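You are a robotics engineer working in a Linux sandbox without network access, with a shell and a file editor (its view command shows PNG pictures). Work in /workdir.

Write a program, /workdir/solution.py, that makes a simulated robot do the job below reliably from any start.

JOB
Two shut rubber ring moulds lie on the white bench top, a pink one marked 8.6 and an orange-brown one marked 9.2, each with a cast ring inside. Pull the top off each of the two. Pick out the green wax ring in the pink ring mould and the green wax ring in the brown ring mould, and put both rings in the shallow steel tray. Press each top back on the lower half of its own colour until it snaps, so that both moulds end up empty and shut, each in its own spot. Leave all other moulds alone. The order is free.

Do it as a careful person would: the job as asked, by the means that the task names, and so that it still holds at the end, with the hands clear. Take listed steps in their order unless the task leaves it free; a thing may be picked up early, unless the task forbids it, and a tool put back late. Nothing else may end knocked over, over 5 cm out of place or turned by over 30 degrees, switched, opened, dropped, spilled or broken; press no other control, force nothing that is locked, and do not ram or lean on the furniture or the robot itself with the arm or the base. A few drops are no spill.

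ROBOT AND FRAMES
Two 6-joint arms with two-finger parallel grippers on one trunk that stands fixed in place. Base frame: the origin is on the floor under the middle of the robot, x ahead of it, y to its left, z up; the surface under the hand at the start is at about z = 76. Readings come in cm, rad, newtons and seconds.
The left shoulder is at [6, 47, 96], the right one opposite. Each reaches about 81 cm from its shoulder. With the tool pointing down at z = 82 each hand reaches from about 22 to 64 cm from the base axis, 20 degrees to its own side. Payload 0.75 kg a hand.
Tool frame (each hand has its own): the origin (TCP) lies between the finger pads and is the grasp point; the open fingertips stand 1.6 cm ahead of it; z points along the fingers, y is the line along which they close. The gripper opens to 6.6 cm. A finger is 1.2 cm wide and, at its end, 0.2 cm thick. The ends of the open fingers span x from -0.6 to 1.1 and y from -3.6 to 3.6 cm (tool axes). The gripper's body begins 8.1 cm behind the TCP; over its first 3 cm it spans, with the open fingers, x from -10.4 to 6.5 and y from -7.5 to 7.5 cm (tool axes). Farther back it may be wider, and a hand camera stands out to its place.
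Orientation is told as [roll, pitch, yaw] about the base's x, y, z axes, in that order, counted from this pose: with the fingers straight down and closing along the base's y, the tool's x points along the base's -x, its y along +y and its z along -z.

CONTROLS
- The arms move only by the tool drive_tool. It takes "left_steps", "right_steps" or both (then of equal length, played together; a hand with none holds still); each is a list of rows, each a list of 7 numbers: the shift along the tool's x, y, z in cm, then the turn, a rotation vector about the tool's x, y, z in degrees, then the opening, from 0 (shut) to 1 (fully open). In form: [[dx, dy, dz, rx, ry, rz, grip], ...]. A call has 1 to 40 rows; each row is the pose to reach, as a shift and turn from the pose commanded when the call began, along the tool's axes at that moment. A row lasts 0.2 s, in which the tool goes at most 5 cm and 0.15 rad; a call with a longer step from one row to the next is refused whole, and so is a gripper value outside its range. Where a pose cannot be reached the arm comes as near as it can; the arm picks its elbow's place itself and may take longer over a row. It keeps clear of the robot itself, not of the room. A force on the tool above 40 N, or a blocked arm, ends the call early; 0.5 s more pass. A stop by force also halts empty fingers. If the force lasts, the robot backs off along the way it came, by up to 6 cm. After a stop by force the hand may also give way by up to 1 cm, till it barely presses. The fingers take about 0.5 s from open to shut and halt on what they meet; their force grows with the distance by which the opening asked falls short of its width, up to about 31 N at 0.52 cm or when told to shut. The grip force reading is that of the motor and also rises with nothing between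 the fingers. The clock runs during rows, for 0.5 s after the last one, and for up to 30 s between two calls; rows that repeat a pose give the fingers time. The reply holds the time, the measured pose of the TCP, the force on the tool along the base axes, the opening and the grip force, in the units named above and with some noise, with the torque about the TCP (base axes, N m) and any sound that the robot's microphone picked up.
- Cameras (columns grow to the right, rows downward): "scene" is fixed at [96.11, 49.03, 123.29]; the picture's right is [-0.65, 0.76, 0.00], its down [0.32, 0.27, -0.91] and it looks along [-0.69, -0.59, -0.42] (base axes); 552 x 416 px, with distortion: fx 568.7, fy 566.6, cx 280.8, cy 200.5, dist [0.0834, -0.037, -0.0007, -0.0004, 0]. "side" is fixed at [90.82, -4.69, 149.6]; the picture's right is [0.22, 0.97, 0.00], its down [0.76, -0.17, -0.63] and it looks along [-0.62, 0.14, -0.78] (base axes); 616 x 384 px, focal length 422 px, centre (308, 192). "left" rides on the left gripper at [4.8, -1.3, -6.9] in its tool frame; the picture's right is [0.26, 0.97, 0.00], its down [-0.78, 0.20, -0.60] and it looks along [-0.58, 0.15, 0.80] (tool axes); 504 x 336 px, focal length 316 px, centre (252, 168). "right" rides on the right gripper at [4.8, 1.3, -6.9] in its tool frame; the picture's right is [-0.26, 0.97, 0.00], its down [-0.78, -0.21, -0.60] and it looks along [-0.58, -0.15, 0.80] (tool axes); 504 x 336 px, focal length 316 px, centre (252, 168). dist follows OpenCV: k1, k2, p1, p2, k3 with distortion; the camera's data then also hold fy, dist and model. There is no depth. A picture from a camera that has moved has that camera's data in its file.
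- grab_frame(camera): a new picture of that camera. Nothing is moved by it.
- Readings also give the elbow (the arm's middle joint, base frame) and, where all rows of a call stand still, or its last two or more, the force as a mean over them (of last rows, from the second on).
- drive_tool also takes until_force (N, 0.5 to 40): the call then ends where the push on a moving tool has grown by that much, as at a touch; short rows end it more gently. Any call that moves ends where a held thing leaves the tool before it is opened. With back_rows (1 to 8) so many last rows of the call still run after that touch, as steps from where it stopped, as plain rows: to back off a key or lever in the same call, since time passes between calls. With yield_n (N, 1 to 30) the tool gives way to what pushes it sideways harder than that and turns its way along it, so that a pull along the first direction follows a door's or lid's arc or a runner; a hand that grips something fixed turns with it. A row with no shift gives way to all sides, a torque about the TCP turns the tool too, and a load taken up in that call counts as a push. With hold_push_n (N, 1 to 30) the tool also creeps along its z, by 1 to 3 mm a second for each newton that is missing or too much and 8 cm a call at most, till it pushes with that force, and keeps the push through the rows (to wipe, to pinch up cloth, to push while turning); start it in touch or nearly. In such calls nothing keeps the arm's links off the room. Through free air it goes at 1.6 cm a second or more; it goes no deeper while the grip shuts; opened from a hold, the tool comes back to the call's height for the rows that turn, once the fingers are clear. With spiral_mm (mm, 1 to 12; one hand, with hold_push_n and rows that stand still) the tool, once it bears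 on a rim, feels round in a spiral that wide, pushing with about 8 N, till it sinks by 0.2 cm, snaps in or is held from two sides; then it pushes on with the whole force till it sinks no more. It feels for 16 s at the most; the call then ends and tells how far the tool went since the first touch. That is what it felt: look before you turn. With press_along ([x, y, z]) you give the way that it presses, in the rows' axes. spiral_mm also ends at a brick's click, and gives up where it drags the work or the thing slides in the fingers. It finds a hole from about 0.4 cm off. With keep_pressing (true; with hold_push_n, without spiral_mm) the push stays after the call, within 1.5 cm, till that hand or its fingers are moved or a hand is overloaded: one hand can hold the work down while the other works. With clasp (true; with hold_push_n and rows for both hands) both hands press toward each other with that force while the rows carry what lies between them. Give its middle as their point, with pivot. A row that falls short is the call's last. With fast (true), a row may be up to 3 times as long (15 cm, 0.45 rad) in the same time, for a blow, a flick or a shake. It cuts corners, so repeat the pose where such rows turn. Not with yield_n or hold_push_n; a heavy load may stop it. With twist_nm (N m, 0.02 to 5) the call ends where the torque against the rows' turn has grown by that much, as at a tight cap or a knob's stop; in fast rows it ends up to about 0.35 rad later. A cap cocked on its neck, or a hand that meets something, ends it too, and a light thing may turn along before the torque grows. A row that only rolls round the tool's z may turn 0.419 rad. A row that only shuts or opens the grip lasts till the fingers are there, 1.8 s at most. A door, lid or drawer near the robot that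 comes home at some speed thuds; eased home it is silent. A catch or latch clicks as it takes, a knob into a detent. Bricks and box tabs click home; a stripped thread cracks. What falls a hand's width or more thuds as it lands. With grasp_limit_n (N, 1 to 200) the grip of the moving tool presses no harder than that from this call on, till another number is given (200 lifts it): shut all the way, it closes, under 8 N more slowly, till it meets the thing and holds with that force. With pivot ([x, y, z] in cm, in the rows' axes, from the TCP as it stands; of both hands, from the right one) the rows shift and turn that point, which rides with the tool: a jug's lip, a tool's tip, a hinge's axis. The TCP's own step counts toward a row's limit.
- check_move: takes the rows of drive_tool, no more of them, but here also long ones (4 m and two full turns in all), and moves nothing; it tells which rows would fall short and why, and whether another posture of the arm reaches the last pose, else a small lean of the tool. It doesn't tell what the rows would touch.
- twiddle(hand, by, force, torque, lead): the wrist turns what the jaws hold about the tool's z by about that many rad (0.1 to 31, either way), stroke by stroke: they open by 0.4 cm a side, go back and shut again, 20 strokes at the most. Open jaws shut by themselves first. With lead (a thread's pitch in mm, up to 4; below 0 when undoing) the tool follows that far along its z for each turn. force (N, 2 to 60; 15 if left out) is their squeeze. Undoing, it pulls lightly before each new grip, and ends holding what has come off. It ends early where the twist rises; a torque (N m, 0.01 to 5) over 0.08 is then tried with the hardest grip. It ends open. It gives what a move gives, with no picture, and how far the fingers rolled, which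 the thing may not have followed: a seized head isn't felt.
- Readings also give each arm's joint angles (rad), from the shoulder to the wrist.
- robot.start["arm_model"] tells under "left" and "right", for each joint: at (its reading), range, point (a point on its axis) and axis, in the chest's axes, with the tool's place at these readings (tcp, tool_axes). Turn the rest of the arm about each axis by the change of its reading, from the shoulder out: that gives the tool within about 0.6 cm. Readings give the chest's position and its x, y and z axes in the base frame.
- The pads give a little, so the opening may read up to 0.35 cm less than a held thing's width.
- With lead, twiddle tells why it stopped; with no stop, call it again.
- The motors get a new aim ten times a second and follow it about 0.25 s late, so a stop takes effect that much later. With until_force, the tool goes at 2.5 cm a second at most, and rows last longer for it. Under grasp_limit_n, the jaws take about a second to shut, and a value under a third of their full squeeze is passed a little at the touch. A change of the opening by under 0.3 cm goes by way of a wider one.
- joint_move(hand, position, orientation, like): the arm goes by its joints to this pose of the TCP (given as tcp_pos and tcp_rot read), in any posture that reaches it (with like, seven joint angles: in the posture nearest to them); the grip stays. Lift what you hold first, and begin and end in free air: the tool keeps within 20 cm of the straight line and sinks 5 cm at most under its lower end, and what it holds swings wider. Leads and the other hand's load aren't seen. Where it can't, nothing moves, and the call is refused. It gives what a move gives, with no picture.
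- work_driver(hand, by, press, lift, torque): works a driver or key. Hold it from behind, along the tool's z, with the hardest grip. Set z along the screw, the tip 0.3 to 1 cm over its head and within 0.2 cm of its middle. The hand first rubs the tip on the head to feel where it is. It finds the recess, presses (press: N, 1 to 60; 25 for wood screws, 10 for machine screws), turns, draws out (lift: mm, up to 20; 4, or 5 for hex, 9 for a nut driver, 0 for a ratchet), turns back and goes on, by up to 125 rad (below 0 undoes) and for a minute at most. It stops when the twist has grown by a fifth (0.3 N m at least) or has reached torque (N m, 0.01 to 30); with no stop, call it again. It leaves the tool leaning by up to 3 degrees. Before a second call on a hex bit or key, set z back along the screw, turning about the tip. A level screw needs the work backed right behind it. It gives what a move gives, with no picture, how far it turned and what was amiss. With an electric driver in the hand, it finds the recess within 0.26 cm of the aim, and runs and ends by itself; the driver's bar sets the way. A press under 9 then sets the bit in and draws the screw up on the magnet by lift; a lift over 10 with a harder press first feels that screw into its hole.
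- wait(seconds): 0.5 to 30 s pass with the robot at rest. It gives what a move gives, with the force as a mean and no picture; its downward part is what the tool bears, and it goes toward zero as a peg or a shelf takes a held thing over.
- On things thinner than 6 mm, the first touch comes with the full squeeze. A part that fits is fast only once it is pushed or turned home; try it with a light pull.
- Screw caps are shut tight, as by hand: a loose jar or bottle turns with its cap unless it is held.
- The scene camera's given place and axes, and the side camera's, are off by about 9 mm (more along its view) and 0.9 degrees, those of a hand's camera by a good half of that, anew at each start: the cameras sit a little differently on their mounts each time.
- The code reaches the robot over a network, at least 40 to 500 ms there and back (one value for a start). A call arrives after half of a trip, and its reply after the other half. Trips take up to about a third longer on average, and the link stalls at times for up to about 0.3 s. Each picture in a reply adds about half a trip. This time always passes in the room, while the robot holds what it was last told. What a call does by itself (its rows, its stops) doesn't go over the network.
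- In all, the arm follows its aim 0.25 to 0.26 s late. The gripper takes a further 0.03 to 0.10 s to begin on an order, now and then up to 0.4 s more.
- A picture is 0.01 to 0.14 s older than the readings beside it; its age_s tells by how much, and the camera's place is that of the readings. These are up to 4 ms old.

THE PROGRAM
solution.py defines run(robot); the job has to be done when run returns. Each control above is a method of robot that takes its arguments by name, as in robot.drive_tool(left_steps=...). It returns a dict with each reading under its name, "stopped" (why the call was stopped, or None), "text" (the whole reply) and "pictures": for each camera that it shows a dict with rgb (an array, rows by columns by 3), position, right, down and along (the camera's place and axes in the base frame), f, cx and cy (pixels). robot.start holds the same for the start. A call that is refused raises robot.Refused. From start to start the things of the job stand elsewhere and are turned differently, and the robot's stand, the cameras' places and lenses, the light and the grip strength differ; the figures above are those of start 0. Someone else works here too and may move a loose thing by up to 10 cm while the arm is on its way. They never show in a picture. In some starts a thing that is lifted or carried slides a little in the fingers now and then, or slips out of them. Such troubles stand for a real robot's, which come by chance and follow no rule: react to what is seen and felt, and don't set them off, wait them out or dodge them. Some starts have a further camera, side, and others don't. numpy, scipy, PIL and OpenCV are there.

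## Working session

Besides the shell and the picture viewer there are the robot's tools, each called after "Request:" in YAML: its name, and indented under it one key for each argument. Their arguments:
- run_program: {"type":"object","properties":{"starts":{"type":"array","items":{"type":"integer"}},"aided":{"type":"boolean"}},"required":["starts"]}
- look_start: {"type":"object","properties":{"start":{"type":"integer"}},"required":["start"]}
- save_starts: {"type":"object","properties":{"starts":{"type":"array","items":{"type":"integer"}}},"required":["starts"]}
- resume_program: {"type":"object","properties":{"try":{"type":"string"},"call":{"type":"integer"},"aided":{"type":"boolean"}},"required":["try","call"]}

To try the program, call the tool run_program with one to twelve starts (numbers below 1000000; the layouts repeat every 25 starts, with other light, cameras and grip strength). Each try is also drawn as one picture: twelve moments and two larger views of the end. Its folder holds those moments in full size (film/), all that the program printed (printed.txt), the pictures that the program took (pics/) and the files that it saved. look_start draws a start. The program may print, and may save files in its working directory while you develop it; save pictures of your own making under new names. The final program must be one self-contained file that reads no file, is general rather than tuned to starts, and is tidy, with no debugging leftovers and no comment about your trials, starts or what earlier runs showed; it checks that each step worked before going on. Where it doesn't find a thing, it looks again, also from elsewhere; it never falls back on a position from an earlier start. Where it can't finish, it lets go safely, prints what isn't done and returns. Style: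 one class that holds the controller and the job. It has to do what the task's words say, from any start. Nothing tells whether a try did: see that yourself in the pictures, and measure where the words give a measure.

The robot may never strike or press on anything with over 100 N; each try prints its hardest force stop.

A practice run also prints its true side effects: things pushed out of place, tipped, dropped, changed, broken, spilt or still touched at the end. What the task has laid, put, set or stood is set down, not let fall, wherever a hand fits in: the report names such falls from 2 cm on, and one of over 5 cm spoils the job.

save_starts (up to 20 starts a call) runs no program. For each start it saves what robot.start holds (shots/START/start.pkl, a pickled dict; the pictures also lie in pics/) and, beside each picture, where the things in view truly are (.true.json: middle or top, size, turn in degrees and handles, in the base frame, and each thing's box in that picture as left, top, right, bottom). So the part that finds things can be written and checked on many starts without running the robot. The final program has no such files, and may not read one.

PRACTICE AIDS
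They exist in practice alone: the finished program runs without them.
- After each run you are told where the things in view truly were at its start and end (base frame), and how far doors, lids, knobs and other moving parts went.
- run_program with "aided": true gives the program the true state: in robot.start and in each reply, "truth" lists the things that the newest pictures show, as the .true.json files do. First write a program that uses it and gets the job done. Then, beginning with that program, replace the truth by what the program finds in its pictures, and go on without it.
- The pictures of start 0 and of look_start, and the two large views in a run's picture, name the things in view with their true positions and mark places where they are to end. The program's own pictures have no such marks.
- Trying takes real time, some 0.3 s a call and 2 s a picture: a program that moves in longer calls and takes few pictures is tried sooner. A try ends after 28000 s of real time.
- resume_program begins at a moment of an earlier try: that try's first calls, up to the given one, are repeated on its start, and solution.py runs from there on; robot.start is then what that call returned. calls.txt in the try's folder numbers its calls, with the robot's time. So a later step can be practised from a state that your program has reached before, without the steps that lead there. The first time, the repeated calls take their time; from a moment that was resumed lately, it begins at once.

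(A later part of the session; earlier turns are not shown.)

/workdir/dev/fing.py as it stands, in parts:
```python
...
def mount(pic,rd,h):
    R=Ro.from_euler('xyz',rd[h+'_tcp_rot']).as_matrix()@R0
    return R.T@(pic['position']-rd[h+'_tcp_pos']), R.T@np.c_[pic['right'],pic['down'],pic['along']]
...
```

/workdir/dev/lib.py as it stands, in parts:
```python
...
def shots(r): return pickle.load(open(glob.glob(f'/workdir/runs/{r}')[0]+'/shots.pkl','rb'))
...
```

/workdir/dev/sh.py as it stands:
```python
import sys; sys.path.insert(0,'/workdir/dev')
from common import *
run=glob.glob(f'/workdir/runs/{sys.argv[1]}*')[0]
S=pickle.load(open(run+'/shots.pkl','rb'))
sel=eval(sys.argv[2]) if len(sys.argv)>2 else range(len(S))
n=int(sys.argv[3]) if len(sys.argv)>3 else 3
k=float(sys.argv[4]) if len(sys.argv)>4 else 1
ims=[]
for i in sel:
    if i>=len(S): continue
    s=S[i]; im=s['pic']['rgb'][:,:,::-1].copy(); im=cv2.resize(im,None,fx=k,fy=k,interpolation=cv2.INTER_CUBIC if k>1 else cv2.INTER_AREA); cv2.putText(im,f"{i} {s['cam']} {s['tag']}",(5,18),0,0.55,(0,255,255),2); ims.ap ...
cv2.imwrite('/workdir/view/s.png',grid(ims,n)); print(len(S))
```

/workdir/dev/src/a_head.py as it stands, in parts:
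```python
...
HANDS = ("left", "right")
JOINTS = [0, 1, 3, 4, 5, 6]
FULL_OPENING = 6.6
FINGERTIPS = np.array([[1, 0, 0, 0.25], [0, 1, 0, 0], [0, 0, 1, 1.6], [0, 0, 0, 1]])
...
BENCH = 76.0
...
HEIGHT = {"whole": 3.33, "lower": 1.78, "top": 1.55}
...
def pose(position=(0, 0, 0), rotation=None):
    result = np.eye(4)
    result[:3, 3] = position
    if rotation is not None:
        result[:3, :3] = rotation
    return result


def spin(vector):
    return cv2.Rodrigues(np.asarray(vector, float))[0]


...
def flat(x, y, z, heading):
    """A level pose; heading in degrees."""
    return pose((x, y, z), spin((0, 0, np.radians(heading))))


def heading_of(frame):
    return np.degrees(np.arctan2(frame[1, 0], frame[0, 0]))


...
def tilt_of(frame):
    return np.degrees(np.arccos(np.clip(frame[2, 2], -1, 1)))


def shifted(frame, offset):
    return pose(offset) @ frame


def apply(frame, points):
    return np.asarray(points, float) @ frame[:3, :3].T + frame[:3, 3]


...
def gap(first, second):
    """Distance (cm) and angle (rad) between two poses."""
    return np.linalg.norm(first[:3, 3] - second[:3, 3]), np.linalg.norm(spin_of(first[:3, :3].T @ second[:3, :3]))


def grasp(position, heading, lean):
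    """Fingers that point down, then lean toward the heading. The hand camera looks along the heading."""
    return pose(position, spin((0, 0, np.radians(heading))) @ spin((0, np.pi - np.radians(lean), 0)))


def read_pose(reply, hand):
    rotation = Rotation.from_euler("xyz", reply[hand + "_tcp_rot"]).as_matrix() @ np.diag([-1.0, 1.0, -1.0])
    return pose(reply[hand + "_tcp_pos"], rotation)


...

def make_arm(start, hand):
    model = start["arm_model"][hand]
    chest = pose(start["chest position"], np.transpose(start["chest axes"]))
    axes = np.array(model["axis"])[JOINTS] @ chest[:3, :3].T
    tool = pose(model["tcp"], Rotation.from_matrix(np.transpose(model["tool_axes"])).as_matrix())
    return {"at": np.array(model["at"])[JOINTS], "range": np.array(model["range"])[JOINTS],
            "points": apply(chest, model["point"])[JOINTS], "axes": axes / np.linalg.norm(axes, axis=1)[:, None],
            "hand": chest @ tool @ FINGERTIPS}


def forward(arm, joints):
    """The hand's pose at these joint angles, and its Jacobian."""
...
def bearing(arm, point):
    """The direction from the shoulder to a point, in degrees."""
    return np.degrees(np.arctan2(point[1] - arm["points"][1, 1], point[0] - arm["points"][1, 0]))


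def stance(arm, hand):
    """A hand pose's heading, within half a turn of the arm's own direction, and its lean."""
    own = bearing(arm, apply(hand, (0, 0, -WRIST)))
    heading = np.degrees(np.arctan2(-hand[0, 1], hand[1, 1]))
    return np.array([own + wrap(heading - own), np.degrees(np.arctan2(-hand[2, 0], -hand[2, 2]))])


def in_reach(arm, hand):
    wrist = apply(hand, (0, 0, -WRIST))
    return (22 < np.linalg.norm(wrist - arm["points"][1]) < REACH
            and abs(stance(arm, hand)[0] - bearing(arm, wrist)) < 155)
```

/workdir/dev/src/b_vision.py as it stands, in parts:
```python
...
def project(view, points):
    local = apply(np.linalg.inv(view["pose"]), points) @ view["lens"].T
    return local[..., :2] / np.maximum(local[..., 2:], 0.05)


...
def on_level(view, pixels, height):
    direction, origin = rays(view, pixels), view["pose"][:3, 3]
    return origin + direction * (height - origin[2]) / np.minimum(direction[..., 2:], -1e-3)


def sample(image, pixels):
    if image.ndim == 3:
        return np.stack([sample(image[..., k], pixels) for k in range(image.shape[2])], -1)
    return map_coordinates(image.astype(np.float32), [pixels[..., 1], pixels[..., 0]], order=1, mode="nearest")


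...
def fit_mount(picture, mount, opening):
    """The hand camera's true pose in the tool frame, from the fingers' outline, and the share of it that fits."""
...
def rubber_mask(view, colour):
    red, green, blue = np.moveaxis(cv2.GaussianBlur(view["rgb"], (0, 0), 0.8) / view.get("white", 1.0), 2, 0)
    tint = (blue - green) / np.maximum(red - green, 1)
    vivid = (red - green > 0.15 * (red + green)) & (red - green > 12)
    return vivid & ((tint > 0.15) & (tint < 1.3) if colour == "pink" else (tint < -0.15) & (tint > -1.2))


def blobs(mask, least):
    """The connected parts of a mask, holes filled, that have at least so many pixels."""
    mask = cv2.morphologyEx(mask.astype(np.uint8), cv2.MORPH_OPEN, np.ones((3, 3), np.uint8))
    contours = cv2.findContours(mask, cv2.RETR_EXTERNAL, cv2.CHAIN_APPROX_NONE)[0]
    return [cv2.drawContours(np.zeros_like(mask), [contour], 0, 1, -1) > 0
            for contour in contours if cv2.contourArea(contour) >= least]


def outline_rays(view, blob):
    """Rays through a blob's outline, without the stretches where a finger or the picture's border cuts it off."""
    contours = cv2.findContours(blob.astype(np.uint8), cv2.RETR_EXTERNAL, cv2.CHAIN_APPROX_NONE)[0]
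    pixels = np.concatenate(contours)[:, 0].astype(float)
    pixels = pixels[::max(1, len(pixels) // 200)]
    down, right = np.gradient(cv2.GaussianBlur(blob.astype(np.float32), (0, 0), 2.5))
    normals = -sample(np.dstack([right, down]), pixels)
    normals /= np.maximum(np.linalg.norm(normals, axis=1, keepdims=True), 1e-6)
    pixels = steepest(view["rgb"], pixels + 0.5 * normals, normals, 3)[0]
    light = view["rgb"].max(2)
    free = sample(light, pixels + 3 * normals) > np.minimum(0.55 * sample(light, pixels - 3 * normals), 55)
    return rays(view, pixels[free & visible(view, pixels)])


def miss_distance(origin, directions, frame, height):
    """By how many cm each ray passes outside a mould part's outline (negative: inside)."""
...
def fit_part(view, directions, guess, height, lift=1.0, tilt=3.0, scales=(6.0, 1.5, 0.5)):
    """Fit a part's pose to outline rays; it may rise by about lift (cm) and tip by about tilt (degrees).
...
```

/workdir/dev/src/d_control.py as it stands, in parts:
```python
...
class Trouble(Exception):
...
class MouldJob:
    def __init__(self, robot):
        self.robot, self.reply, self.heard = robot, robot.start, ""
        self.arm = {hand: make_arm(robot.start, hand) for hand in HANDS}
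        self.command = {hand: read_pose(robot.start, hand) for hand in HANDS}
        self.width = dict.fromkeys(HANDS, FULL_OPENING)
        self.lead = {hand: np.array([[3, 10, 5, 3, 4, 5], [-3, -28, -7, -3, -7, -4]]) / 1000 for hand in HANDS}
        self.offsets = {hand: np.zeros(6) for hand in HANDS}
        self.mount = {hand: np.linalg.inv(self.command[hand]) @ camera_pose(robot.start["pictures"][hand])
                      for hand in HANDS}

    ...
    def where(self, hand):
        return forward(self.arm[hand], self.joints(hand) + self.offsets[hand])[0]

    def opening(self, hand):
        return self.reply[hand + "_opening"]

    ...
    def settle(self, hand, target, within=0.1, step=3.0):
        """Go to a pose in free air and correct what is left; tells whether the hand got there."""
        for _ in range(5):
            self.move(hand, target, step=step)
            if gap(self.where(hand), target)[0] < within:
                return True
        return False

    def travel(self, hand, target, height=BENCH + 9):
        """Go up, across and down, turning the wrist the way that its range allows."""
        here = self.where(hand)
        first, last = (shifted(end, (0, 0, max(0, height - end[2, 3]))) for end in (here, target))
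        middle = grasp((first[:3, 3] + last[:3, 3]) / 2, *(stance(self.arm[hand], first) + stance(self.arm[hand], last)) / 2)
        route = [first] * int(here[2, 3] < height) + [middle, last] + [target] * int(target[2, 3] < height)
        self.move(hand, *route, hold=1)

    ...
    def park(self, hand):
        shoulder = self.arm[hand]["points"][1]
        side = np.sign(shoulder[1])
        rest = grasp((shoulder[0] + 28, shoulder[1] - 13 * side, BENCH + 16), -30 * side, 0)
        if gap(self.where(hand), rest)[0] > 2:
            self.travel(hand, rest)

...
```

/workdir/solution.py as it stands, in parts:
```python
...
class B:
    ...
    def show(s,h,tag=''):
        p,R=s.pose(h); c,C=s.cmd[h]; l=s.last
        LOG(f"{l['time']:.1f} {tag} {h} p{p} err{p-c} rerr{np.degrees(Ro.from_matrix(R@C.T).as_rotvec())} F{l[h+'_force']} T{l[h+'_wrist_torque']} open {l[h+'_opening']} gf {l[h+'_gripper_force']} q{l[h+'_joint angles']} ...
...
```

View /workdir/view/a.png

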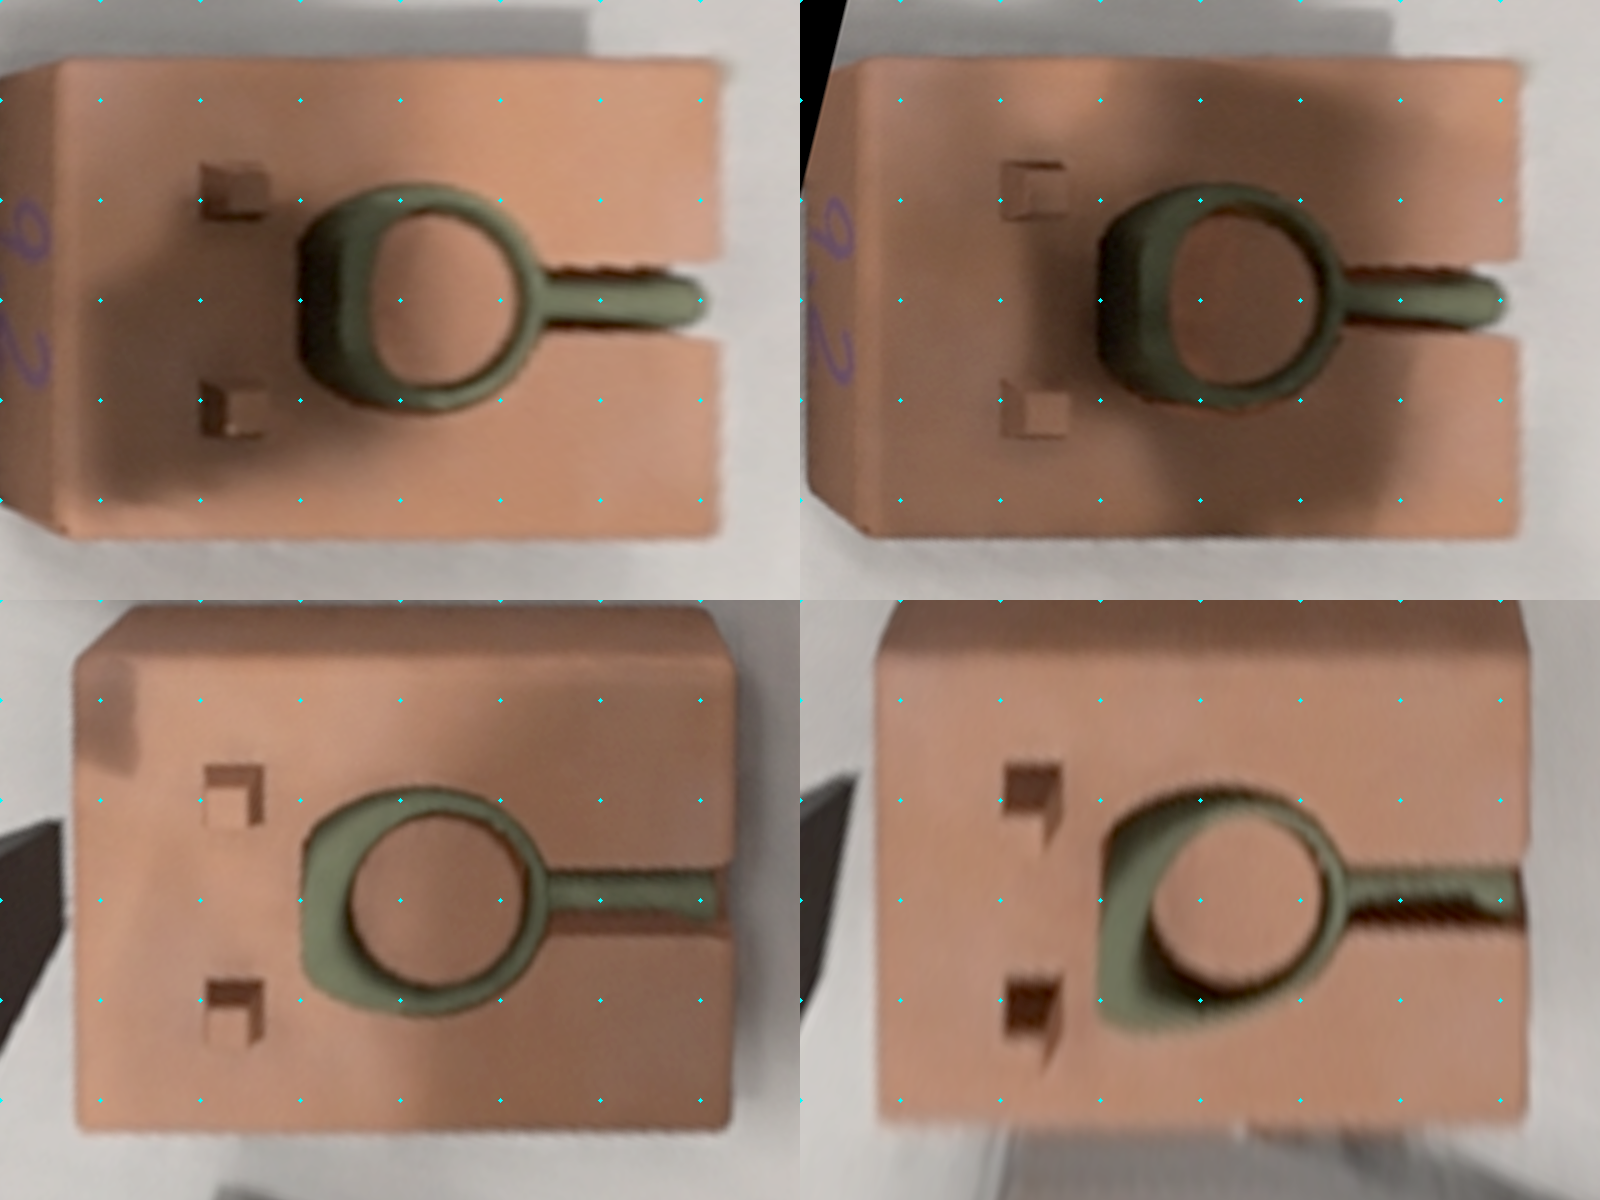

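```bash
cd /workdir && python3 - <<'E'
p='dev/src/b_vision.py'; s=open(p).read()
old=s[s.index('    contours = cv2.findContours(blob.astype(np.uint8)'):s.index('    down, right = np.gradient')]
new='''    pixels = np.concatenate(cv2.findContours(blob.astype(np.uint8), cv2.RETR_EXTERNAL, cv2.CHAIN_APPROX_NONE)[0])
    hull = cv2.convexHull(pixels)
    pixels = pixels[::max(1, len(pixels) // 200), 0].astype(float)
    pixels = pixels[[cv2.pointPolygonTest(hull, tuple(pixel), True) < 3 for pixel in pixels]]
'''
s=s.replace(old,new)
open(p,'w').write(s)
p='dev/src/a_head.py'; s=open(p).read()
s=s.replace('''def read_pose(reply''','''def viewpoint(hand, distance):
    """A hand pose drawn back so that the camera sees, between the fingertips, where they were."""
    return hand @ pose(distance * np.array([0.5, 0, -0.86]))


def read_pose(reply''')
open(p,'w').write(s)
E
cat > dev/src/c_find.py <<'E'


def face(view, frame, height):
    """A part's upper face, unwarped to one pixel a mm, with its length along the columns."""
    x, y = np.meshgrid(np.linspace(-3, 3, 61), np.linspace(-2, 2, 41))
    return sample(view["rgb"], project(view, apply(frame, np.dstack([x, y, np.full_like(x, height)]))))


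def sprue_signs(view, frame, kind):
    """How plainly each end of a part shows the mark of the sprue end: the top's yellow dot or the lower's groove."""
    patch = face(view, frame, HEIGHT[kind])
    if kind == "lower":
        red = patch[..., 0] + 1
        return [1 - red[18:23, end].mean(1).min() / min(red[11:14, end].mean(), red[27:30, end].mean())
                for end in (slice(2, 9), slice(52, 59))]
    yellow = cv2.blur(patch[..., 1] / (patch[..., 0] + 1), (3, 3))
    return [2 * (yellow[16:25, end].max() - np.median(yellow)) for end in (slice(12, 23), slice(38, 49))]


def find_part(view, colour, kind, guess, rough=False):
    """A part's pose on the bench, or None. With rough, the camera's own pose is only known to some cm."""
    height, lens, eye = HEIGHT[kind], view["lens"], view["pose"][:3, 3]
    found = [(blob, on_level(view, np.argwhere(blob).mean(0)[::-1], BENCH + height / 2))
             for blob in blobs(rubber_mask(view, colour), 400)]
    for blob, middle in sorted(found, key=lambda item: np.linalg.norm(item[1] - guess[:3, 3])):
        directions = outline_rays(view, blob)
        area = blob.sum() * (apply(np.linalg.inv(view["pose"]), middle)[2] / lens[0, 0]) ** 2
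        if not in_zone(middle) or len(directions) < 50 or not 12 < area < 110:
            continue
        for turn in (0, 90, 45, -45):
            start = flat(*middle[:2], BENCH, heading_of(guess) + turn)
            frame, misfit = fit_part(view, directions, start, height, *((2, 5) if rough else (0.5, 0.2)))
            if np.mean(np.abs(misfit) < 1.5) < 0.8 or abs(frame[2, 3] - BENCH) > (4 if rough else 0.7):
                continue
            dotted = max(sprue_signs(view, frame, "top" if kind == "lower" else kind)) > 0.2
            if kind != "whole" and dotted != (kind == "top") and not has_wax(view, frame):
                break
            back, front = sprue_signs(view, frame, kind)
            expected = np.sign(frame[:3, 0] @ guess[:3, 0])
            return frame if front - back + 0.15 * expected > 0 else frame @ flat(0, 0, 0, 180)
    return None


def in_zone(point):
    return 26 < point[0] < 62 and abs(point[1]) < 36


def wax_mask(rgb):
    red, green, blue = np.moveaxis(cv2.GaussianBlur(rgb, (0, 0), 0.8), 2, 0)
    return (green > 1.03 * red + 1) & (green > 1.18 * blue + 3) & (green < 190)


def has_wax(view, frame):
    return wax_mask(face(view, frame, HEIGHT["lower"])).sum() > 50


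def fit_arms(arms, mounts, sightings, frames):
    """The joints' offsets and the cameras' mounts that make all sightings of the shut moulds agree.

    Also returns the moulds' poses and the worst sighting's misfit in cm."""
    def unpack(values):
        offsets, cameras = {}, {}
        for hand, own in zip(HANDS, values[:18].reshape(2, 9)):
            offsets[hand] = own[:6]
            cameras[hand] = pose(rotation=spin(own[6:])) @ mounts[hand]
        return offsets, cameras, {colour: flat(*frame[:2, 3] + change[:2], BENCH, heading_of(frame) + change[2])
                                  for (colour, frame), change in zip(frames.items(), values[18:].reshape(-1, 3))}

    def misses(values):
        offsets, cameras, places = unpack(values)
        for hand, joints, colour, directions in sightings:
            camera = forward(arms[hand], joints + offsets[hand])[0] @ np.linalg.inv(FINGERTIPS) @ cameras[hand]
            yield miss_distance(camera[:3, 3], directions @ camera[:3, :3].T, places[colour], HEIGHT["whole"])

    def misfit(values, scale):
        off = np.concatenate(list(misses(values))) / scale
        return np.r_[0.3 * np.sign(off) * np.sqrt(np.log1p(off ** 2)), values / spread]

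    spread = np.array([0.03, 0.02, 0.02, 0.05, 0.05, 0.07, 0.004, 0.004, 0.004] * 2 + [5, 5, 20] * len(frames))
    values = np.zeros(len(spread))
    for scale in (0.6, 0.1):
        values = least_squares(misfit, values, args=(scale,), x_scale=spread, max_nfev=12, ftol=1e-4).x
    return *unpack(values), max(np.percentile(np.abs(off), 75) for off in misses(values))
E
cat > dev/src/e_look.py <<'E'

    def glance(self, pictures):
        """Note roughly where the moulds are that these pictures show."""
        for colour in COLOURS:
            spots = []
            for view in map(make_view, pictures):
                for blob in blobs(rubber_mask(view, colour), 60):
                    spot = on_level(view, np.argwhere(blob).mean(0)[::-1], BENCH + 2)
                    area = blob.sum() * (np.linalg.norm(spot - view["pose"][:3, 3]) / view["lens"][0, 0]) ** 2
                    if in_zone(spot) and 12 < area < 110:
                        spots.append(spot)
            if spots:
                spot = min(spots, key=lambda one: np.linalg.norm(spots - one, axis=1).clip(0, 6).sum())
                self.place[colour, "whole"] = flat(*spot[:2], BENCH, 0)

    def nearer_hands(self, point):
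        return sorted(HANDS, key=lambda hand: np.linalg.norm(point - self.arm[hand]["points"][1]))

    def look_at(self, hand, point, turn=0, lean=-10, distance=10):
        """Aim a hand's camera at a point, leaning more where the reach asks for it; returns its view."""
        arm = self.arm[hand]
        for share, extra in ((1, 0), (1, 10), (0.7, 20), (0.5, 30), (0.2, 40), (0, 50)):
            target = viewpoint(grasp(point, bearing(arm, point) + share * turn, min(lean + extra, 30)), distance)
            if in_reach(arm, target):
                self.park(other(hand))
                self.travel(hand, target, BENCH + 6)
                return self.view(hand)
        raise Trouble(f"the {hand} camera cannot get over {point.round()}")

    def sight(self, view, colour, kind, rough=False):
        frame = find_part(view, colour, kind, self.place[colour, kind], rough)
        if frame is not None:
            self.place[colour, kind] = frame
        return frame

    def fit_cameras(self):
        for hand in HANDS:
            self.park(hand)
        for hand in HANDS:
            fits, rest = [], self.where(hand)
            for turn in (0, 30, -30):
                self.travel(hand, grasp(rest[:3, 3] + (2, 0, -5), stance(self.arm[hand], rest)[0] + turn, -15))
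                fits.append(fit_mount(self.picture(hand), self.mount[hand], self.opening(hand)))
                if fits[-1][1] > 0.85:
                    break
            self.mount[hand] = max(fits, key=lambda fit: fit[1])[0]

    def fit_joints(self):
        """Look at the moulds from several sides, and learn from that how far each joint's reading is off."""
        sightings = []
        for hand in HANDS:
            near, far = sorted(COLOURS, key=lambda colour: np.linalg.norm(
                self.place[colour, "whole"][:3, 3] - self.arm[hand]["points"][1]))
            for colour, turn, lean, distance in ((near, 0, -20, 13), (near, -80, 0, 9), (near, 0, 25, 10),
                                                 (near, 80, 0, 9), (far, 0, 0, 10)):
                view = self.look_at(hand, apply(self.place[colour, "whole"], (0, 0, 2)), turn, lean, distance)
                frame = self.sight(view, colour, "whole", rough=True)
                if frame is not None:
                    self.place[colour, "whole"] = flat(*frame[:2, 3], BENCH, heading_of(frame))
                    directions = np.concatenate([outline_rays(view, blob) for blob in blobs(rubber_mask(view, colour), 400)])
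                    fitting = np.abs(miss_distance(view["pose"][:3, 3], directions, frame, HEIGHT["whole"])) < 0.1
                    sightings.append((hand, self.joints(hand), colour, directions[fitting][::2] @ view["pose"][:3, :3]))
        offsets, mounts, frames, worst = fit_arms(self.arm, self.mount, sightings,
                                                  {colour: self.place[colour, "whole"] for colour in COLOURS})
        LOG('calib', len(sightings), worst, {h: np.degrees(o) for h, o in offsets.items()}, {c: (f[:3, 3], heading_of(f)) for c, f in frames.items()})
        if len(sightings) < 9 or worst > 0.3:
            raise Trouble("the views of the moulds do not agree")
        self.offsets, self.mount = offsets, mounts
        self.place.update({(colour, "whole"): frame for colour, frame in frames.items()})
E
python3 - <<'E'
p='/workdir/dev/src/a_head.py'; s=open(p).read()
s=s.replace('JOINTS =','COLOURS = ("brown", "pink")\nJOINTS =',1)
s=s.replace('def make_arm(','''def other(hand):
    return HANDS[hand == "left"]


def make_arm(''')
open(p,'w').write(s)
p='/workdir/dev/src/d_control.py'; s=open(p).read()
s=s.replace('''                      for hand in HANDS}

''','''                      for hand in HANDS}
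        self.place = {}

''',1)
open(p,'w').write(s)
E
cat > dev/debug.py <<'E'


import pickle, time, traceback
np.set_printoptions(precision=2, suppress=True, linewidth=200)
def LOG(*a): print(*a, file=open("log.txt", "a"))
def FS(f): return None if f is None else f"{f[:3,3]} h{heading_of(f):.1f} t{tilt_of(f):.1f}"
class Debug(MouldJob):
    def __init__(self, robot):
        self.shots = []; self.truth = robot.start.get('truth'); self.seen = {}
        super().__init__(robot); self.note(robot.start)
        pickle.dump({k: v for k, v in robot.start.items()}, open('start.pkl', 'wb'))
    def note(self, r):
        if r.get('truth'):
            self.truth = r['truth']
            for t in self.truth:
                if t['name'] in ('ring mould', 'mould top', 'wax ring') or 'tray' in t['name']:
                    if t['centre'][0] > 70 or abs(t['centre'][1]) > 40: continue
                    line = f"      T {t['name']} {t['centre']} yaw {t.get('yaw')} tilt {t.get('tilt')} z {t.get('foot_top_z')}"
                    if line not in self.seen: LOG(line)
                    self.seen[line] = 1
    def caller(self):
        return '/'.join(f.name for f in traceback.extract_stack() if f.name in MouldJob.__dict__ and f.name not in ('drive', 'move', 'picture', 'view', 'attempt', 'work'))
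    def move(self, hand, *targets, **kw):
        h0 = self.heard
        try: super().move(hand, *targets, **kw)
        finally:
            w = self.where(hand); t = targets[-1]
            LOG(f"{self.reply['time']:.1f} {self.caller()} {hand} {t[:3,3]} {stance(self.arm[hand], t).round()} err {w[:3,3]-t[:3,3]} {np.degrees(gap(w,t)[1]):.1f} F{self.reply[hand+'_force']} o {self.opening(hand)} {self.heard[len(h0):]} {self.reply['stopped'] or ''}")
            self.note(self.reply)
    def grip(self, hand, *a, **kw):
        h0 = self.heard; r = super().grip(hand, *a, **kw)
        LOG(f"{self.reply['time']:.1f} grip {hand} {a} -> {r} gf {self.reply[hand+'_gripper_force']} at {self.where(hand)[:3,3]} {self.heard[len(h0):]}"); self.note(self.reply)
        return r
    def picture(self, camera):
        r = self.robot.grab_frame(camera=camera); p = dict(r['pictures'][camera]); self.note(r)
        s = dict(cam=camera, tag=self.caller()[-32:], pic=p, read={k: v for k, v in self.reply.items() if k not in ('pictures', 'text', 'truth')}, truth=r.get('truth'), place=dict(self.place))
        if camera in HANDS: s.update(hand=self.where(camera), mount=self.mount[camera], joints=self.joints(camera))
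        LOG(f"   picture {len(self.shots)} {camera}"); self.shots.append(s)
        return p
    def sight(self, view, colour, kind, *a, **kw):
        f = super().sight(view, colour, kind, *a, **kw); LOG('   sight', colour, kind, FS(f)); return f
    def save(self):
        pickle.dump(self.shots, open('shots.pkl', 'wb'))
    def checkpoint(self, name):
        pickle.dump({k: v for k, v in self.__dict__.items() if k not in ('robot', 'shots', 'reply')}, open(name + '.pkl', 'wb')); LOG('CHECKPOINT', name, self.reply['time'])
E
cat > dev/x1.py <<'E'
def run(robot):
    j = Debug(robot)
    try:
        j.glance(robot.start['pictures'].values()); j.fit_cameras(); t=time.process_time(); j.fit_joints(); LOG('cpu',time.process_time()-t)
        K=('brown','whole'); up=lambda f,z: shifted(f,(0,0,z))
        def approach(h,key,hold,d=6):
            j.travel(h, up(viewpoint(j.place[key]@hold,d),1), BENCH+5); j.sight(j.view(h),*key); return j.place[key]@hold
        j.park('left')
        t=approach('right',K,grasp((-2,0,.75),0,42)); j.settle('right',t@pose((0,0,-3)),.3); j.settle('right',t,.15,1); j.grip('right',0); j.move('right',up(j.where('right'),-.6),free=False)
        hold=grasp((.2,0,2.4),0,-26)
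        t=approach('left',K,hold); j.settle('left',up(t,1.5),.2); j.settle('left',t,.1,1); j.grip('left',0); j.view('left')
        t=j.where('left'); j.move('left',up(t,2.2),step=.4,free=False); j.view('right')
        j.place['brown','lower']=j.place[K]; F=j.place['brown','top']=shifted(j.place[K],(-7.5,7,0)); th=grasp((.2,0,.62),0,-26)
        j.move('left',up(F@th,4)); j.move('left',up(F@th,-.15),step=.7,free=False); j.grip('left',6.6); j.move('left',up(F@th,4)); j.view('left'); j.park('left')
        j.move('right',up(j.where('right'),.05),free=False); j.grip('right',6.6); j.move('right',j.where('right')@pose((0,0,-4)))
        K=('brown','lower'); j.checkpoint('open')
        t=approach('right',K,grasp((.2,0,1.78),0,0),5); j.grip('right',3.4); j.settle('right',up(t,.8),.06); j.view('right')
        j.move('right',up(t,-.1),step=.3,free=False); j.view('right'); j.grip('right',0,8); j.view('right'); t=j.where('right')
        j.move('right',up(t,.6),step=.3,free=False); j.view('right'); j.move('right',up(t,2),step=.5); j.view('right')
        tr=[x for x in robot.start['truth'] if 'tray' in x['name']][0]; c=np.array(tr['centre'])
        g=grasp((c[0]-1,c[1]-2,76.3),45,25); j.move('right',up(g,3.3)); j.view('right'); j.move('right',up(g,1.5),step=.5); j.move('right',up(g,.7),step=.3,free=False); j.view('right'); j.grip('right',3.6); j.move('right',up(g,4)); j.grip('right',6.6)
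        j.look_at('right',c,0,0,16)
        j.look_at('right',j.place[K][:3,3],0,0,9); j.park('right')
        j.checkpoint('empty')
        approach('left',K,hold,5)
        t=approach('left',('brown','top'),th,5); j.settle('left',up(t,1.5),.2); j.settle('left',t,.07,1); j.grip('left',0); t=j.where('left'); j.move('left',up(t,3),step=1)
        v=j.view('left'); g=j.where('left')@np.linalg.inv(t)@j.place['brown','top']; f,e=fit_part(v,outline_rays(v,max(blobs(rubber_mask(v,'brown'),400),key=np.sum)),g,1.55,.3,1); LOG('inhand',FS(g),FS(f),np.mean(abs(e)<1.5))
        t=j.place[K]@pose((0,0,1.78))@np.linalg.inv(f)@j.where('left')
        j.move('left',up(t,1.2)); j.settle('left',up(t,.6),.05); j.checkpoint('above')
        for z in(.3,.1,-.1,-.4,-.8,-1.2,-1.6,-2):
            j.heard=''; j.move('left',up(t,z),free=False); j.picture('side')
            if j.heard: break
        j.move('left',up(t,1),step=.4,free=False); j.picture('side'); j.move('left',up(t,0),step=.4,free=False); j.grip('left',6.6); j.park('left')
    except Exception: LOG(traceback.format_exc())
    finally: j.save()
E
cat dev/src/*.py dev/debug.py dev/x1.py > solution.py; python3 -c "import solution"; python3 --version
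```

```text
Python 3.13.15
```

Request:
run_program:
  starts: [13]
  aided: true

```text
start 13: the program crashed; ended at 0 s after 0 calls; force stops 0; side effects: none; picture: runs/009_start13/film.png
truly, at the start (base frame, cm): ring mould middle [40.0, 14.0, 77.0], turned -90.0 degrees; steel ring tray top [53.2, 2.3, 76.3], turned 71.0 degrees; ring mould middle [40.0, 0.0, 77.0], turned 0.0 degrees; talc tin lid middle [54.5, 20.0, 77.8], turned -90.0 degrees; talc tin middle [54.5, 20.0, 77.1], turned -90.0 degrees; mould top middle [40.0, 14.0, 78.5], turned -90.0 degrees; mould top middle [40.0, 0.0, 78.5], turned 0.0 degrees; scrap wax tub middle [70.0, 21.0, 78.7], turned -95.0 degrees; wax offcut middle [72.3, 23.3, 76.7], turned 80.0 degrees; wax offcut middle [65.2, 9.7, 76.4], turned -50.0 degrees; steel ring tray middle [53.2, 2.3, 76.8], turned 71.0 degrees; bench scale tare button middle [53.4, -22.5, 77.9], slid to -0.0 (shut 0.0, open 0.2); mould top middle [64.4, 63.7, 78.6], turned -79.0 degrees; ring mould middle [64.4, 63.7, 77.0], turned -79.0 degrees; talc pouch middle [32.4, 70.4, 77.8]
truly, at the end (base frame, cm): ring mould middle [40.0, 14.0, 77.0], turned -90.0 degrees; steel ring tray top [53.2, 2.3, 76.3], turned 71.0 degrees; ring mould middle [40.0, 0.0, 77.0], turned 0.0 degrees; talc tin lid middle [54.5, 20.0, 77.8], turned -90.0 degrees; talc tin middle [54.5, 20.0, 77.1], turned -90.0 degrees; mould top middle [40.0, 14.0, 78.5], turned -90.0 degrees; mould top middle [40.0, 0.0, 78.5], turned 0.0 degrees; scrap wax tub middle [70.0, 21.0, 78.7], turned -95.0 degrees; wax offcut middle [72.3, 23.3, 76.7], turned 80.0 degrees; wax offcut middle [65.2, 9.7, 76.4], turned -50.0 degrees; steel ring tray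 middle [53.2, 2.3, 76.8], turned 71.0 degrees; bench scale tare button middle [53.4, -22.5, 77.9], slid to -0.0 (shut 0.0, open 0.2); mould top middle [64.4, 63.7, 78.6], turned -79.0 degrees; ring mould middle [64.4, 63.7, 77.0], turned -79.0 degrees; talc pouch middle [32.4, 70.4, 77.8]
truly, parts that move: bench scale tare button slides from 0 (shut) to 2 (open) mm: -0 at the start, -0 to -0 on the way, -0 at the end
Traceback (most recent call last):
  File "solution.py", line 641, in run
    j = Debug(robot)
  File "solution.py", line 604, in __init__
    super().__init__(robot); self.note(robot.start)
                             ~~~~~~~~~^^^^^^^^^^^^^
  File "solution.py", line 611, in note
    if t['centre'][0] > 70 or abs(t['centre'][1]) > 40: continue
       ~^^^^^^^^^^
KeyError: 'centre'
```

```bash
cd /workdir && cut -c1-200 runs/009*/log.txt
```

```text
      T ring mould [40.0, 14.0, 77.0] yaw -90.0 tilt 0 z [76.0, 78.0]
```

```bash
cd /workdir && sed -i "s/if t\['centre'\]\[0\] > 70/if 'centre' not in t or t['centre'][0] > 70/" dev/debug.py && sed -i "s/if 'tray' in x\['name'\]\]/if 'tray' in x['name'] and 'centre' in x]/" dev/x1.py && cat dev/src/*.py dev/debug.py dev/x1.py > solution.py
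```

```text
(no output)
```

Request:
run_program:
  starts: [13]
  aided: true

```text
start 13: the program ran to its end; ended at 75 s after 50 calls; force stops 0; side effects: cooling mould is still touched; picture: runs/010_start13/film.png
truly, at the start (base frame, cm): ring mould middle [40.0, 14.0, 77.0], turned -90.0 degrees; steel ring tray top [53.2, 2.3, 76.3], turned 71.0 degrees; ring mould middle [40.0, 0.0, 77.0], turned 0.0 degrees; talc tin lid middle [54.5, 20.0, 77.8], turned -90.0 degrees; talc tin middle [54.5, 20.0, 77.1], turned -90.0 degrees; mould top middle [40.0, 14.0, 78.5], turned -90.0 degrees; mould top middle [40.0, 0.0, 78.5], turned 0.0 degrees; scrap wax tub middle [70.0, 21.0, 78.7], turned -95.0 degrees; wax offcut middle [72.3, 23.3, 76.7], turned 80.0 degrees; wax offcut middle [65.2, 9.7, 76.4], turned -50.0 degrees; steel ring tray middle [53.2, 2.3, 76.8], turned 71.0 degrees; bench scale tare button middle [53.4, -22.5, 77.9], slid to -0.0 (shut 0.0, open 0.2); mould top middle [64.4, 63.7, 78.6], turned -79.0 degrees; ring mould middle [64.4, 63.7, 77.0], turned -79.0 degrees; talc pouch middle [32.4, 70.4, 77.8]
truly, at the end (base frame, cm): ring mould middle [40.0, 14.0, 77.0], turned -90.0 degrees; steel ring tray top [53.2, 2.3, 76.3], turned 71.0 degrees; ring mould middle [39.8, 0.7, 77.0], turned 0.0 degrees; wax ring middle [39.8, 1.8, 77.6], turned 0.0 degrees; mould top middle [35.4, 4.4, 77.8], turned 6.0 degrees; mould top middle [40.0, 14.0, 78.5], turned -90.0 degrees; steel ring tray middle [53.2, 2.3, 76.8], turned 71.0 degrees; bench scale tare button middle [53.4, -22.5, 77.9], slid to -0.0 (shut 0.0, open 0.2); talc tin lid middle [54.5, 20.0, 77.8], turned -90.0 degrees; talc tin middle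 [54.5, 20.0, 77.1], turned -90.0 degrees; bench scale middle [62.0, -17.0, 76.9], turned -90.0 degrees; wax offcut middle [65.2, 9.7, 76.4], turned -50.0 degrees; ring size mandrel middle [72.0, 2.0, 83.7], turned -90.0 degrees; rubber stamp middle [54.0, -34.0, 79.6], turned -84.0 degrees; scrap wax tub middle [70.0, 21.0, 78.7], turned -95.0 degrees; dusting brush middle [78.5, -13.0, 76.8], turned -86.0 degrees
truly, parts that move: bench scale tare button slides from 0 (shut) to 2 (open) mm: -0 at the start, -0 to -0 on the way, -0 at the end
```

```bash
cd /workdir && cut -c1-260 runs/010*/log.txt
```

```text
      T ring mould [40.0, 14.0, 77.0] yaw -90.0 tilt 0 z [76.0, 78.0]
      T ring mould [40.0, 0.0, 77.0] yaw 0.0 tilt 0 z [76.0, 78.0]
      T mould top [40.0, 14.0, 78.5] yaw -90.0 tilt 0 z [77.8, 79.3]
      T mould top [40.0, 0.0, 78.5] yaw 0.0 tilt 0 z [77.8, 79.3]
      T steel ring tray [53.2, 2.3, 76.8] yaw 71.0 tilt 0 z [76.0, 77.6]
2.1 fit_cameras/park/travel left [34.03 33.99 92.  ] [-30.   0.] err [ 0.18 -0.16  0.36] 0.9 F[13.4, -5.0, 1.1] o 6.61  
5.1 fit_cameras/park/travel right [ 34.01 -34.01  92.  ] [30.  0.] err [0.09 0.14 0.54] 1.3 F[11.0, 5.6, 0.8] o 6.61  
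6.8 fit_cameras/travel left [36.16 33.84 87.34] [-30. -15.] err [0.08 0.06 0.11] 0.6 F[-13.1, 5.7, -0.9] o 6.61  
   picture 0 left
8.9 fit_cameras/travel right [ 36.1  -33.93  87.54] [ 30. -15.] err [0.06 0.01 0.14] 0.3 F[-11.8, -6.2, -0.7] o 6.61  
   picture 1 right
11.0 fit_joints/look_at/park/travel right [ 34.01 -34.01  92.  ] [30.  0.] err [0.02 0.2  0.16] 0.8 F[12.5, 4.6, 1.8] o 6.61  
13.5 fit_joints/look_at/travel left [38.9  15.92 90.73] [-43. -20.] err [ 0.03  0.09 -0.37] 0.7 F[-16.4, 17.1, -3.3] o 6.61  
   picture 2 left
   sight pink whole [39.82 14.37 76.02] h2.6 t1.6
17.2 fit_joints/look_at/travel left [42.33 18.1  85.74] [-124.    0.] err [ 0.04  0.05 -0.17] 0.4 F[13.8, -12.4, -1.2] o 6.61  
      T wax ring [40.0, 1.1, 77.6] yaw 0.0 tilt 4 z [76.9, 78.3]
   picture 3 left
   sight pink whole [39.83 14.13 76.24] h3.0 t1.7
20.8 fit_joints/look_at/travel left [33.98 19.82 83.68] [-44.  25.] err [0.1  0.13 0.3 ] 0.5 F[12.1, -8.9, -4.1] o 6.61  
   picture 4 left
   sight pink whole [40.15 14.97 75.78] h3.3 t2.1
24.5 fit_joints/look_at/travel left [36.55 12.28 85.74] [37.  0.] err [-0.02  0.07 -0.03] 0.2 F[-11.9, 13.1, -0.9] o 6.61  
   picture 5 left
   sight pink whole [39.61 14.66 76.02] h3.1 t2.1
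28.5 fit_joints/look_at/travel left [37.56  4.53 86.6 ] [-53.   0.] err [ 0.    0.07 -0.12] 0.4 F[-14.7, 19.7, -2.4] o 6.61  
   picture 6 left
   sight brown whole [39.9   0.63 76.03] h92.7 t2.2
32.1 fit_joints/look_at/park/travel left [34.03 33.99 92.  ] [-30.   0.] err [ 0.02 -0.29  0.27] 0.5 F[13.3, -6.8, -0.9] o 6.61  
35.0 fit_joints/look_at/travel right [36.13 -4.67 89.18] [55.  0.] err [ 0.19 -0.05 -0.07] 0.5 F[-12.8, -18.7, -2.4] o 6.61  
   picture 7 right
   sight brown whole [40.78  1.04 75.99] h91.7 t3.4
38.2 fit_joints/look_at/travel right [33.91  1.27 83.73] [-2. 20.] err [ 0.07 -0.03  0.09] 0.3 F[-4.9, -12.5, 2.5] o 6.61  
   picture 8 right
   sight brown whole [40.05  1.65 76.42] h92.7 t4.1
41.0 fit_joints/look_at/travel right [35.37 -5.04 83.68] [55. 25.] err [-0.11 -0.02 -0.33] 0.6 F[9.3, 13.6, -4.7] o 6.61  
   picture 9 right
   sight brown whole [39.68  1.23 76.5 ] h92.2 t4.3
43.8 fit_joints/look_at/travel right [42.15 -5.19 83.73] [111.  20.] err [-0.19 -0.04 -0.07] 0.3 F[-16.4, -12.3, 0.6] o 6.61  
   picture 10 right
   sight brown whole [40.31  0.33 75.27] h90.9 t4.3
46.6 fit_joints/look_at/travel right [35.96  7.95 84.37] [61. 20.] err [ 0.17 -0.07  0.04] 0.3 F[-10.6, -22.9, -0.3] o 6.61  
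   picture 11 right
   sight pink whole [39.98 15.17 76.23] h1.7 t4.1
calib 10 0.06788474540242784 {'left': array([ 1.1 ,  0.46, -0.51, -1.59, -1.14, -1.98]), 'right': array([-1.79, -0.35,  0.09,  2.91,  2.47, -0.06])} {'brown': (array([39.99, -0.23, 76.  ]), np.float64(89.32217890554101)), 'pink': (array([40.19, 13.7 , 76.  ]),
cpu 1.5028638019999998
49.8 travel right [39.9  -7.91 79.58] [89. 42.] err [-0.17  0.09 -0.04] 0.2 F[1.6, 2.1, 5.2] o 6.61  
   picture 12 right
   sight brown whole [39.98 -0.28 75.95] h89.1 t0.4
51.2 settle right [39.9  -4.28 78.95] [89. 42.] err [-0.21  0.18  0.03] 0.4 F[-8.7, -10.1, 5.2] o 6.61  
52.5 settle right [39.94 -2.28 76.71] [89. 42.] err [-0.12 -0.04 -0.05] 0.4 F[-7.4, -9.6, 7.5] o 6.61  
54.0 grip right (0,) -> 4.94 gf 33.5 at [39.86 -2.23 76.61] pop
      T ring mould [40.0, 0.0, 77.0] yaw 0.0 tilt 0 z [76.0, 78.1]
      T mould top [40.0, 0.1, 78.5] yaw 0.0 tilt 0 z [77.7, 79.3]
54.9  right [39.86 -2.23 76.01] [89. 42.] err [0.09 0.16 0.63] 0.4 F[-10.6, -13.0, 13.2] o 4.94  
      T ring mould [40.0, 0.2, 77.0] yaw 0.0 tilt 0 z [76.0, 78.1]
      T mould top [40.0, 0.2, 78.5] yaw 0.0 tilt 0 z [77.7, 79.4]
59.4 travel left [39.93 -0.48 85.3 ] [ 89. -26.] err [ 0.13  0.07 -0.05] 0.3 F[-13.0, 15.0, 1.5] o 6.61  
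      T ring mould [40.1, 0.3, 77.1] yaw -1.0 tilt 1 z [76.0, 78.1]
      T mould top [40.1, 0.3, 78.6] yaw -1.0 tilt 1 z [77.7, 79.4]
   picture 13 left
   sight brown whole [40.2   0.11 75.84] h88.9 t0.0
61.0 settle left [40.2   0.31 79.74] [ 89. -26.] err [ 0.55  0.35 -0.06] 0.6 F[-1.7, 0.0, 4.3] o 6.61  
61.8 settle left [40.2   0.31 79.74] [ 89. -26.] err [ 0.13  0.25 -0.19] 0.5 F[0.9, 0.6, 3.1] o 6.61  
      T ring mould [40.2, 0.3, 77.1] yaw -1.0 tilt 1 z [76.0, 78.1]
      T mould top [40.2, 0.3, 78.6] yaw -1.0 tilt 1 z [77.7, 79.4]
62.7 settle left [40.2   0.31 79.74] [ 89. -26.] err [-0.01  0.14 -0.16] 0.5 F[5.9, -4.7, -1.5] o 6.61  
63.6 settle left [40.2   0.31 79.74] [ 89. -26.] err [-0.05  0.11 -0.15] 0.3 F[7.4, -6.6, -2.0] o 6.61  
      T ring mould [40.2, 0.4, 77.1] yaw -1.0 tilt 1 z [76.0, 78.1]
64.7 settle left [40.2   0.31 78.24] [ 89. -26.] err [ 0.03 -0.08  0.08] 0.4 F[4.1, -2.4, 4.8] o 6.61  
      T mould top [40.2, 0.4, 78.6] yaw -1.0 tilt 1 z [77.8, 79.4]
65.6 settle left [40.2   0.31 78.24] [ 89. -26.] err [-0.22  0.04 -0.16] 0.5 F[-4.4, 2.2, 3.5] o 6.61  
66.5 settle left [40.2   0.31 78.24] [ 89. -26.] err [ 0.07 -0.1   0.06] 0.3 F[-5.4, 6.4, -3.2] o 6.61  
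67.3 settle left [40.2   0.31 78.24] [ 89. -26.] err [ 0.13  0.   -0.07] 0.3 F[10.8, -10.2, -3.2] o 6.61  
68.2 settle left [40.2   0.31 78.24] [ 89. -26.] err [ 0.03  0.07 -0.08] 0.2 F[5.7, -7.3, -5.2] o 6.61  
69.7 grip left (0,) -> 4.94 gf 32.9 at [40.21  0.4  78.15] 
      T ring mould [40.2, 0.4, 77.0] yaw -1.0 tilt 0 z [76.0, 78.1]
      T mould top [40.2, 0.4, 78.6] yaw -1.0 tilt 0 z [77.8, 79.4]
   picture 14 left
71.9  left [40.21  0.4  80.35] [ 89. -26.] err [-0.11  0.09 -0.84] 0.5 F[3.2, -4.1, -10.4] o 4.94  
      T ring mould [40.2, 0.5, 77.0] yaw 0.0 tilt 0 z [76.0, 78.1]
      T mould top [40.0, 0.5, 79.9] yaw -1.0 tilt 1 z [79.1, 80.8]
      T wax ring [40.2, 1.6, 77.6] yaw -1.0 tilt 4 z [76.9, 78.3]
      T mould top [40.0, 0.5, 80.0] yaw -1.0 tilt 1 z [79.1, 80.8]
   picture 15 right
74.5  left [32.7   7.31 80.46] [ 89. -26.] err [-0.07 -0.08 -0.26] 0.2 F[-2.2, 2.7, -0.9] o 0.0  stopped in row 4 (left hand): the held thing left the tool; the commanded pose is now the measured one
      T ring mould [39.8, 0.7, 77.0] yaw 0.0 tilt 0 z [76.0, 78.1]
      T wax ring [39.8, 1.8, 77.6] yaw 0.0 tilt 4 z [76.9, 78.3]
      T mould top [35.4, 4.4, 77.8] yaw 6.0 tilt 23 z [76.0, 79.6]
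Traceback (most recent call last):
  File "solution.py", line 653, in run
    j.move('left',up(F@th,4)); j.move('left',up(F@th,-.15),step=.7,free=False); j.grip('left',6.6); j.move('left',up(F@th,4)); j.view('left'); j.park('left')
    ~~~~~~^^^^^^^^^^^^^^^^^^^
  File "solution.py", line 619, in move
    try: super().move(hand, *targets, **kw)
         ~~~~~~~~~~~~^^^^^^^^^^^^^^^^^^^^^^
  File "solution.py", line 483, in move
    self.drive(hand, commands + commands[-1:] * hold)
    ~~~~~~~~~~^^^^^^^^^^^^^^^^^^^^^^^^^^^^^^^^^^^^^^^
  File "solution.py", line 462, in drive
    raise Trouble(f"the {hand} arm was stopped: {self.reply['stopped']}")
<run_path>.Trouble: the left arm was stopped: stopped in row 4 (left hand): the held thing left the tool; the commanded pose is now the measured one
```

```bash
cd /workdir && python3 dev/sh.py 010_start13 "range(0,16)" 4 0.8; ls runs/010_start13 runs/010_start13/film
```

```text
16
runs/010_start13:
calls.txt
film
film.png
log.txt
pics
printed.txt
shots.pkl
solution.py
start.pkl

runs/010_start13/film:
00_0s.png
01_5s.png
02_11s.png
03_24s.png
04_32s.png
05_38s.png
06_44s.png
07_50s.png
08_55s.png
09_66s.png
10_72s.png
11_75s.png
```

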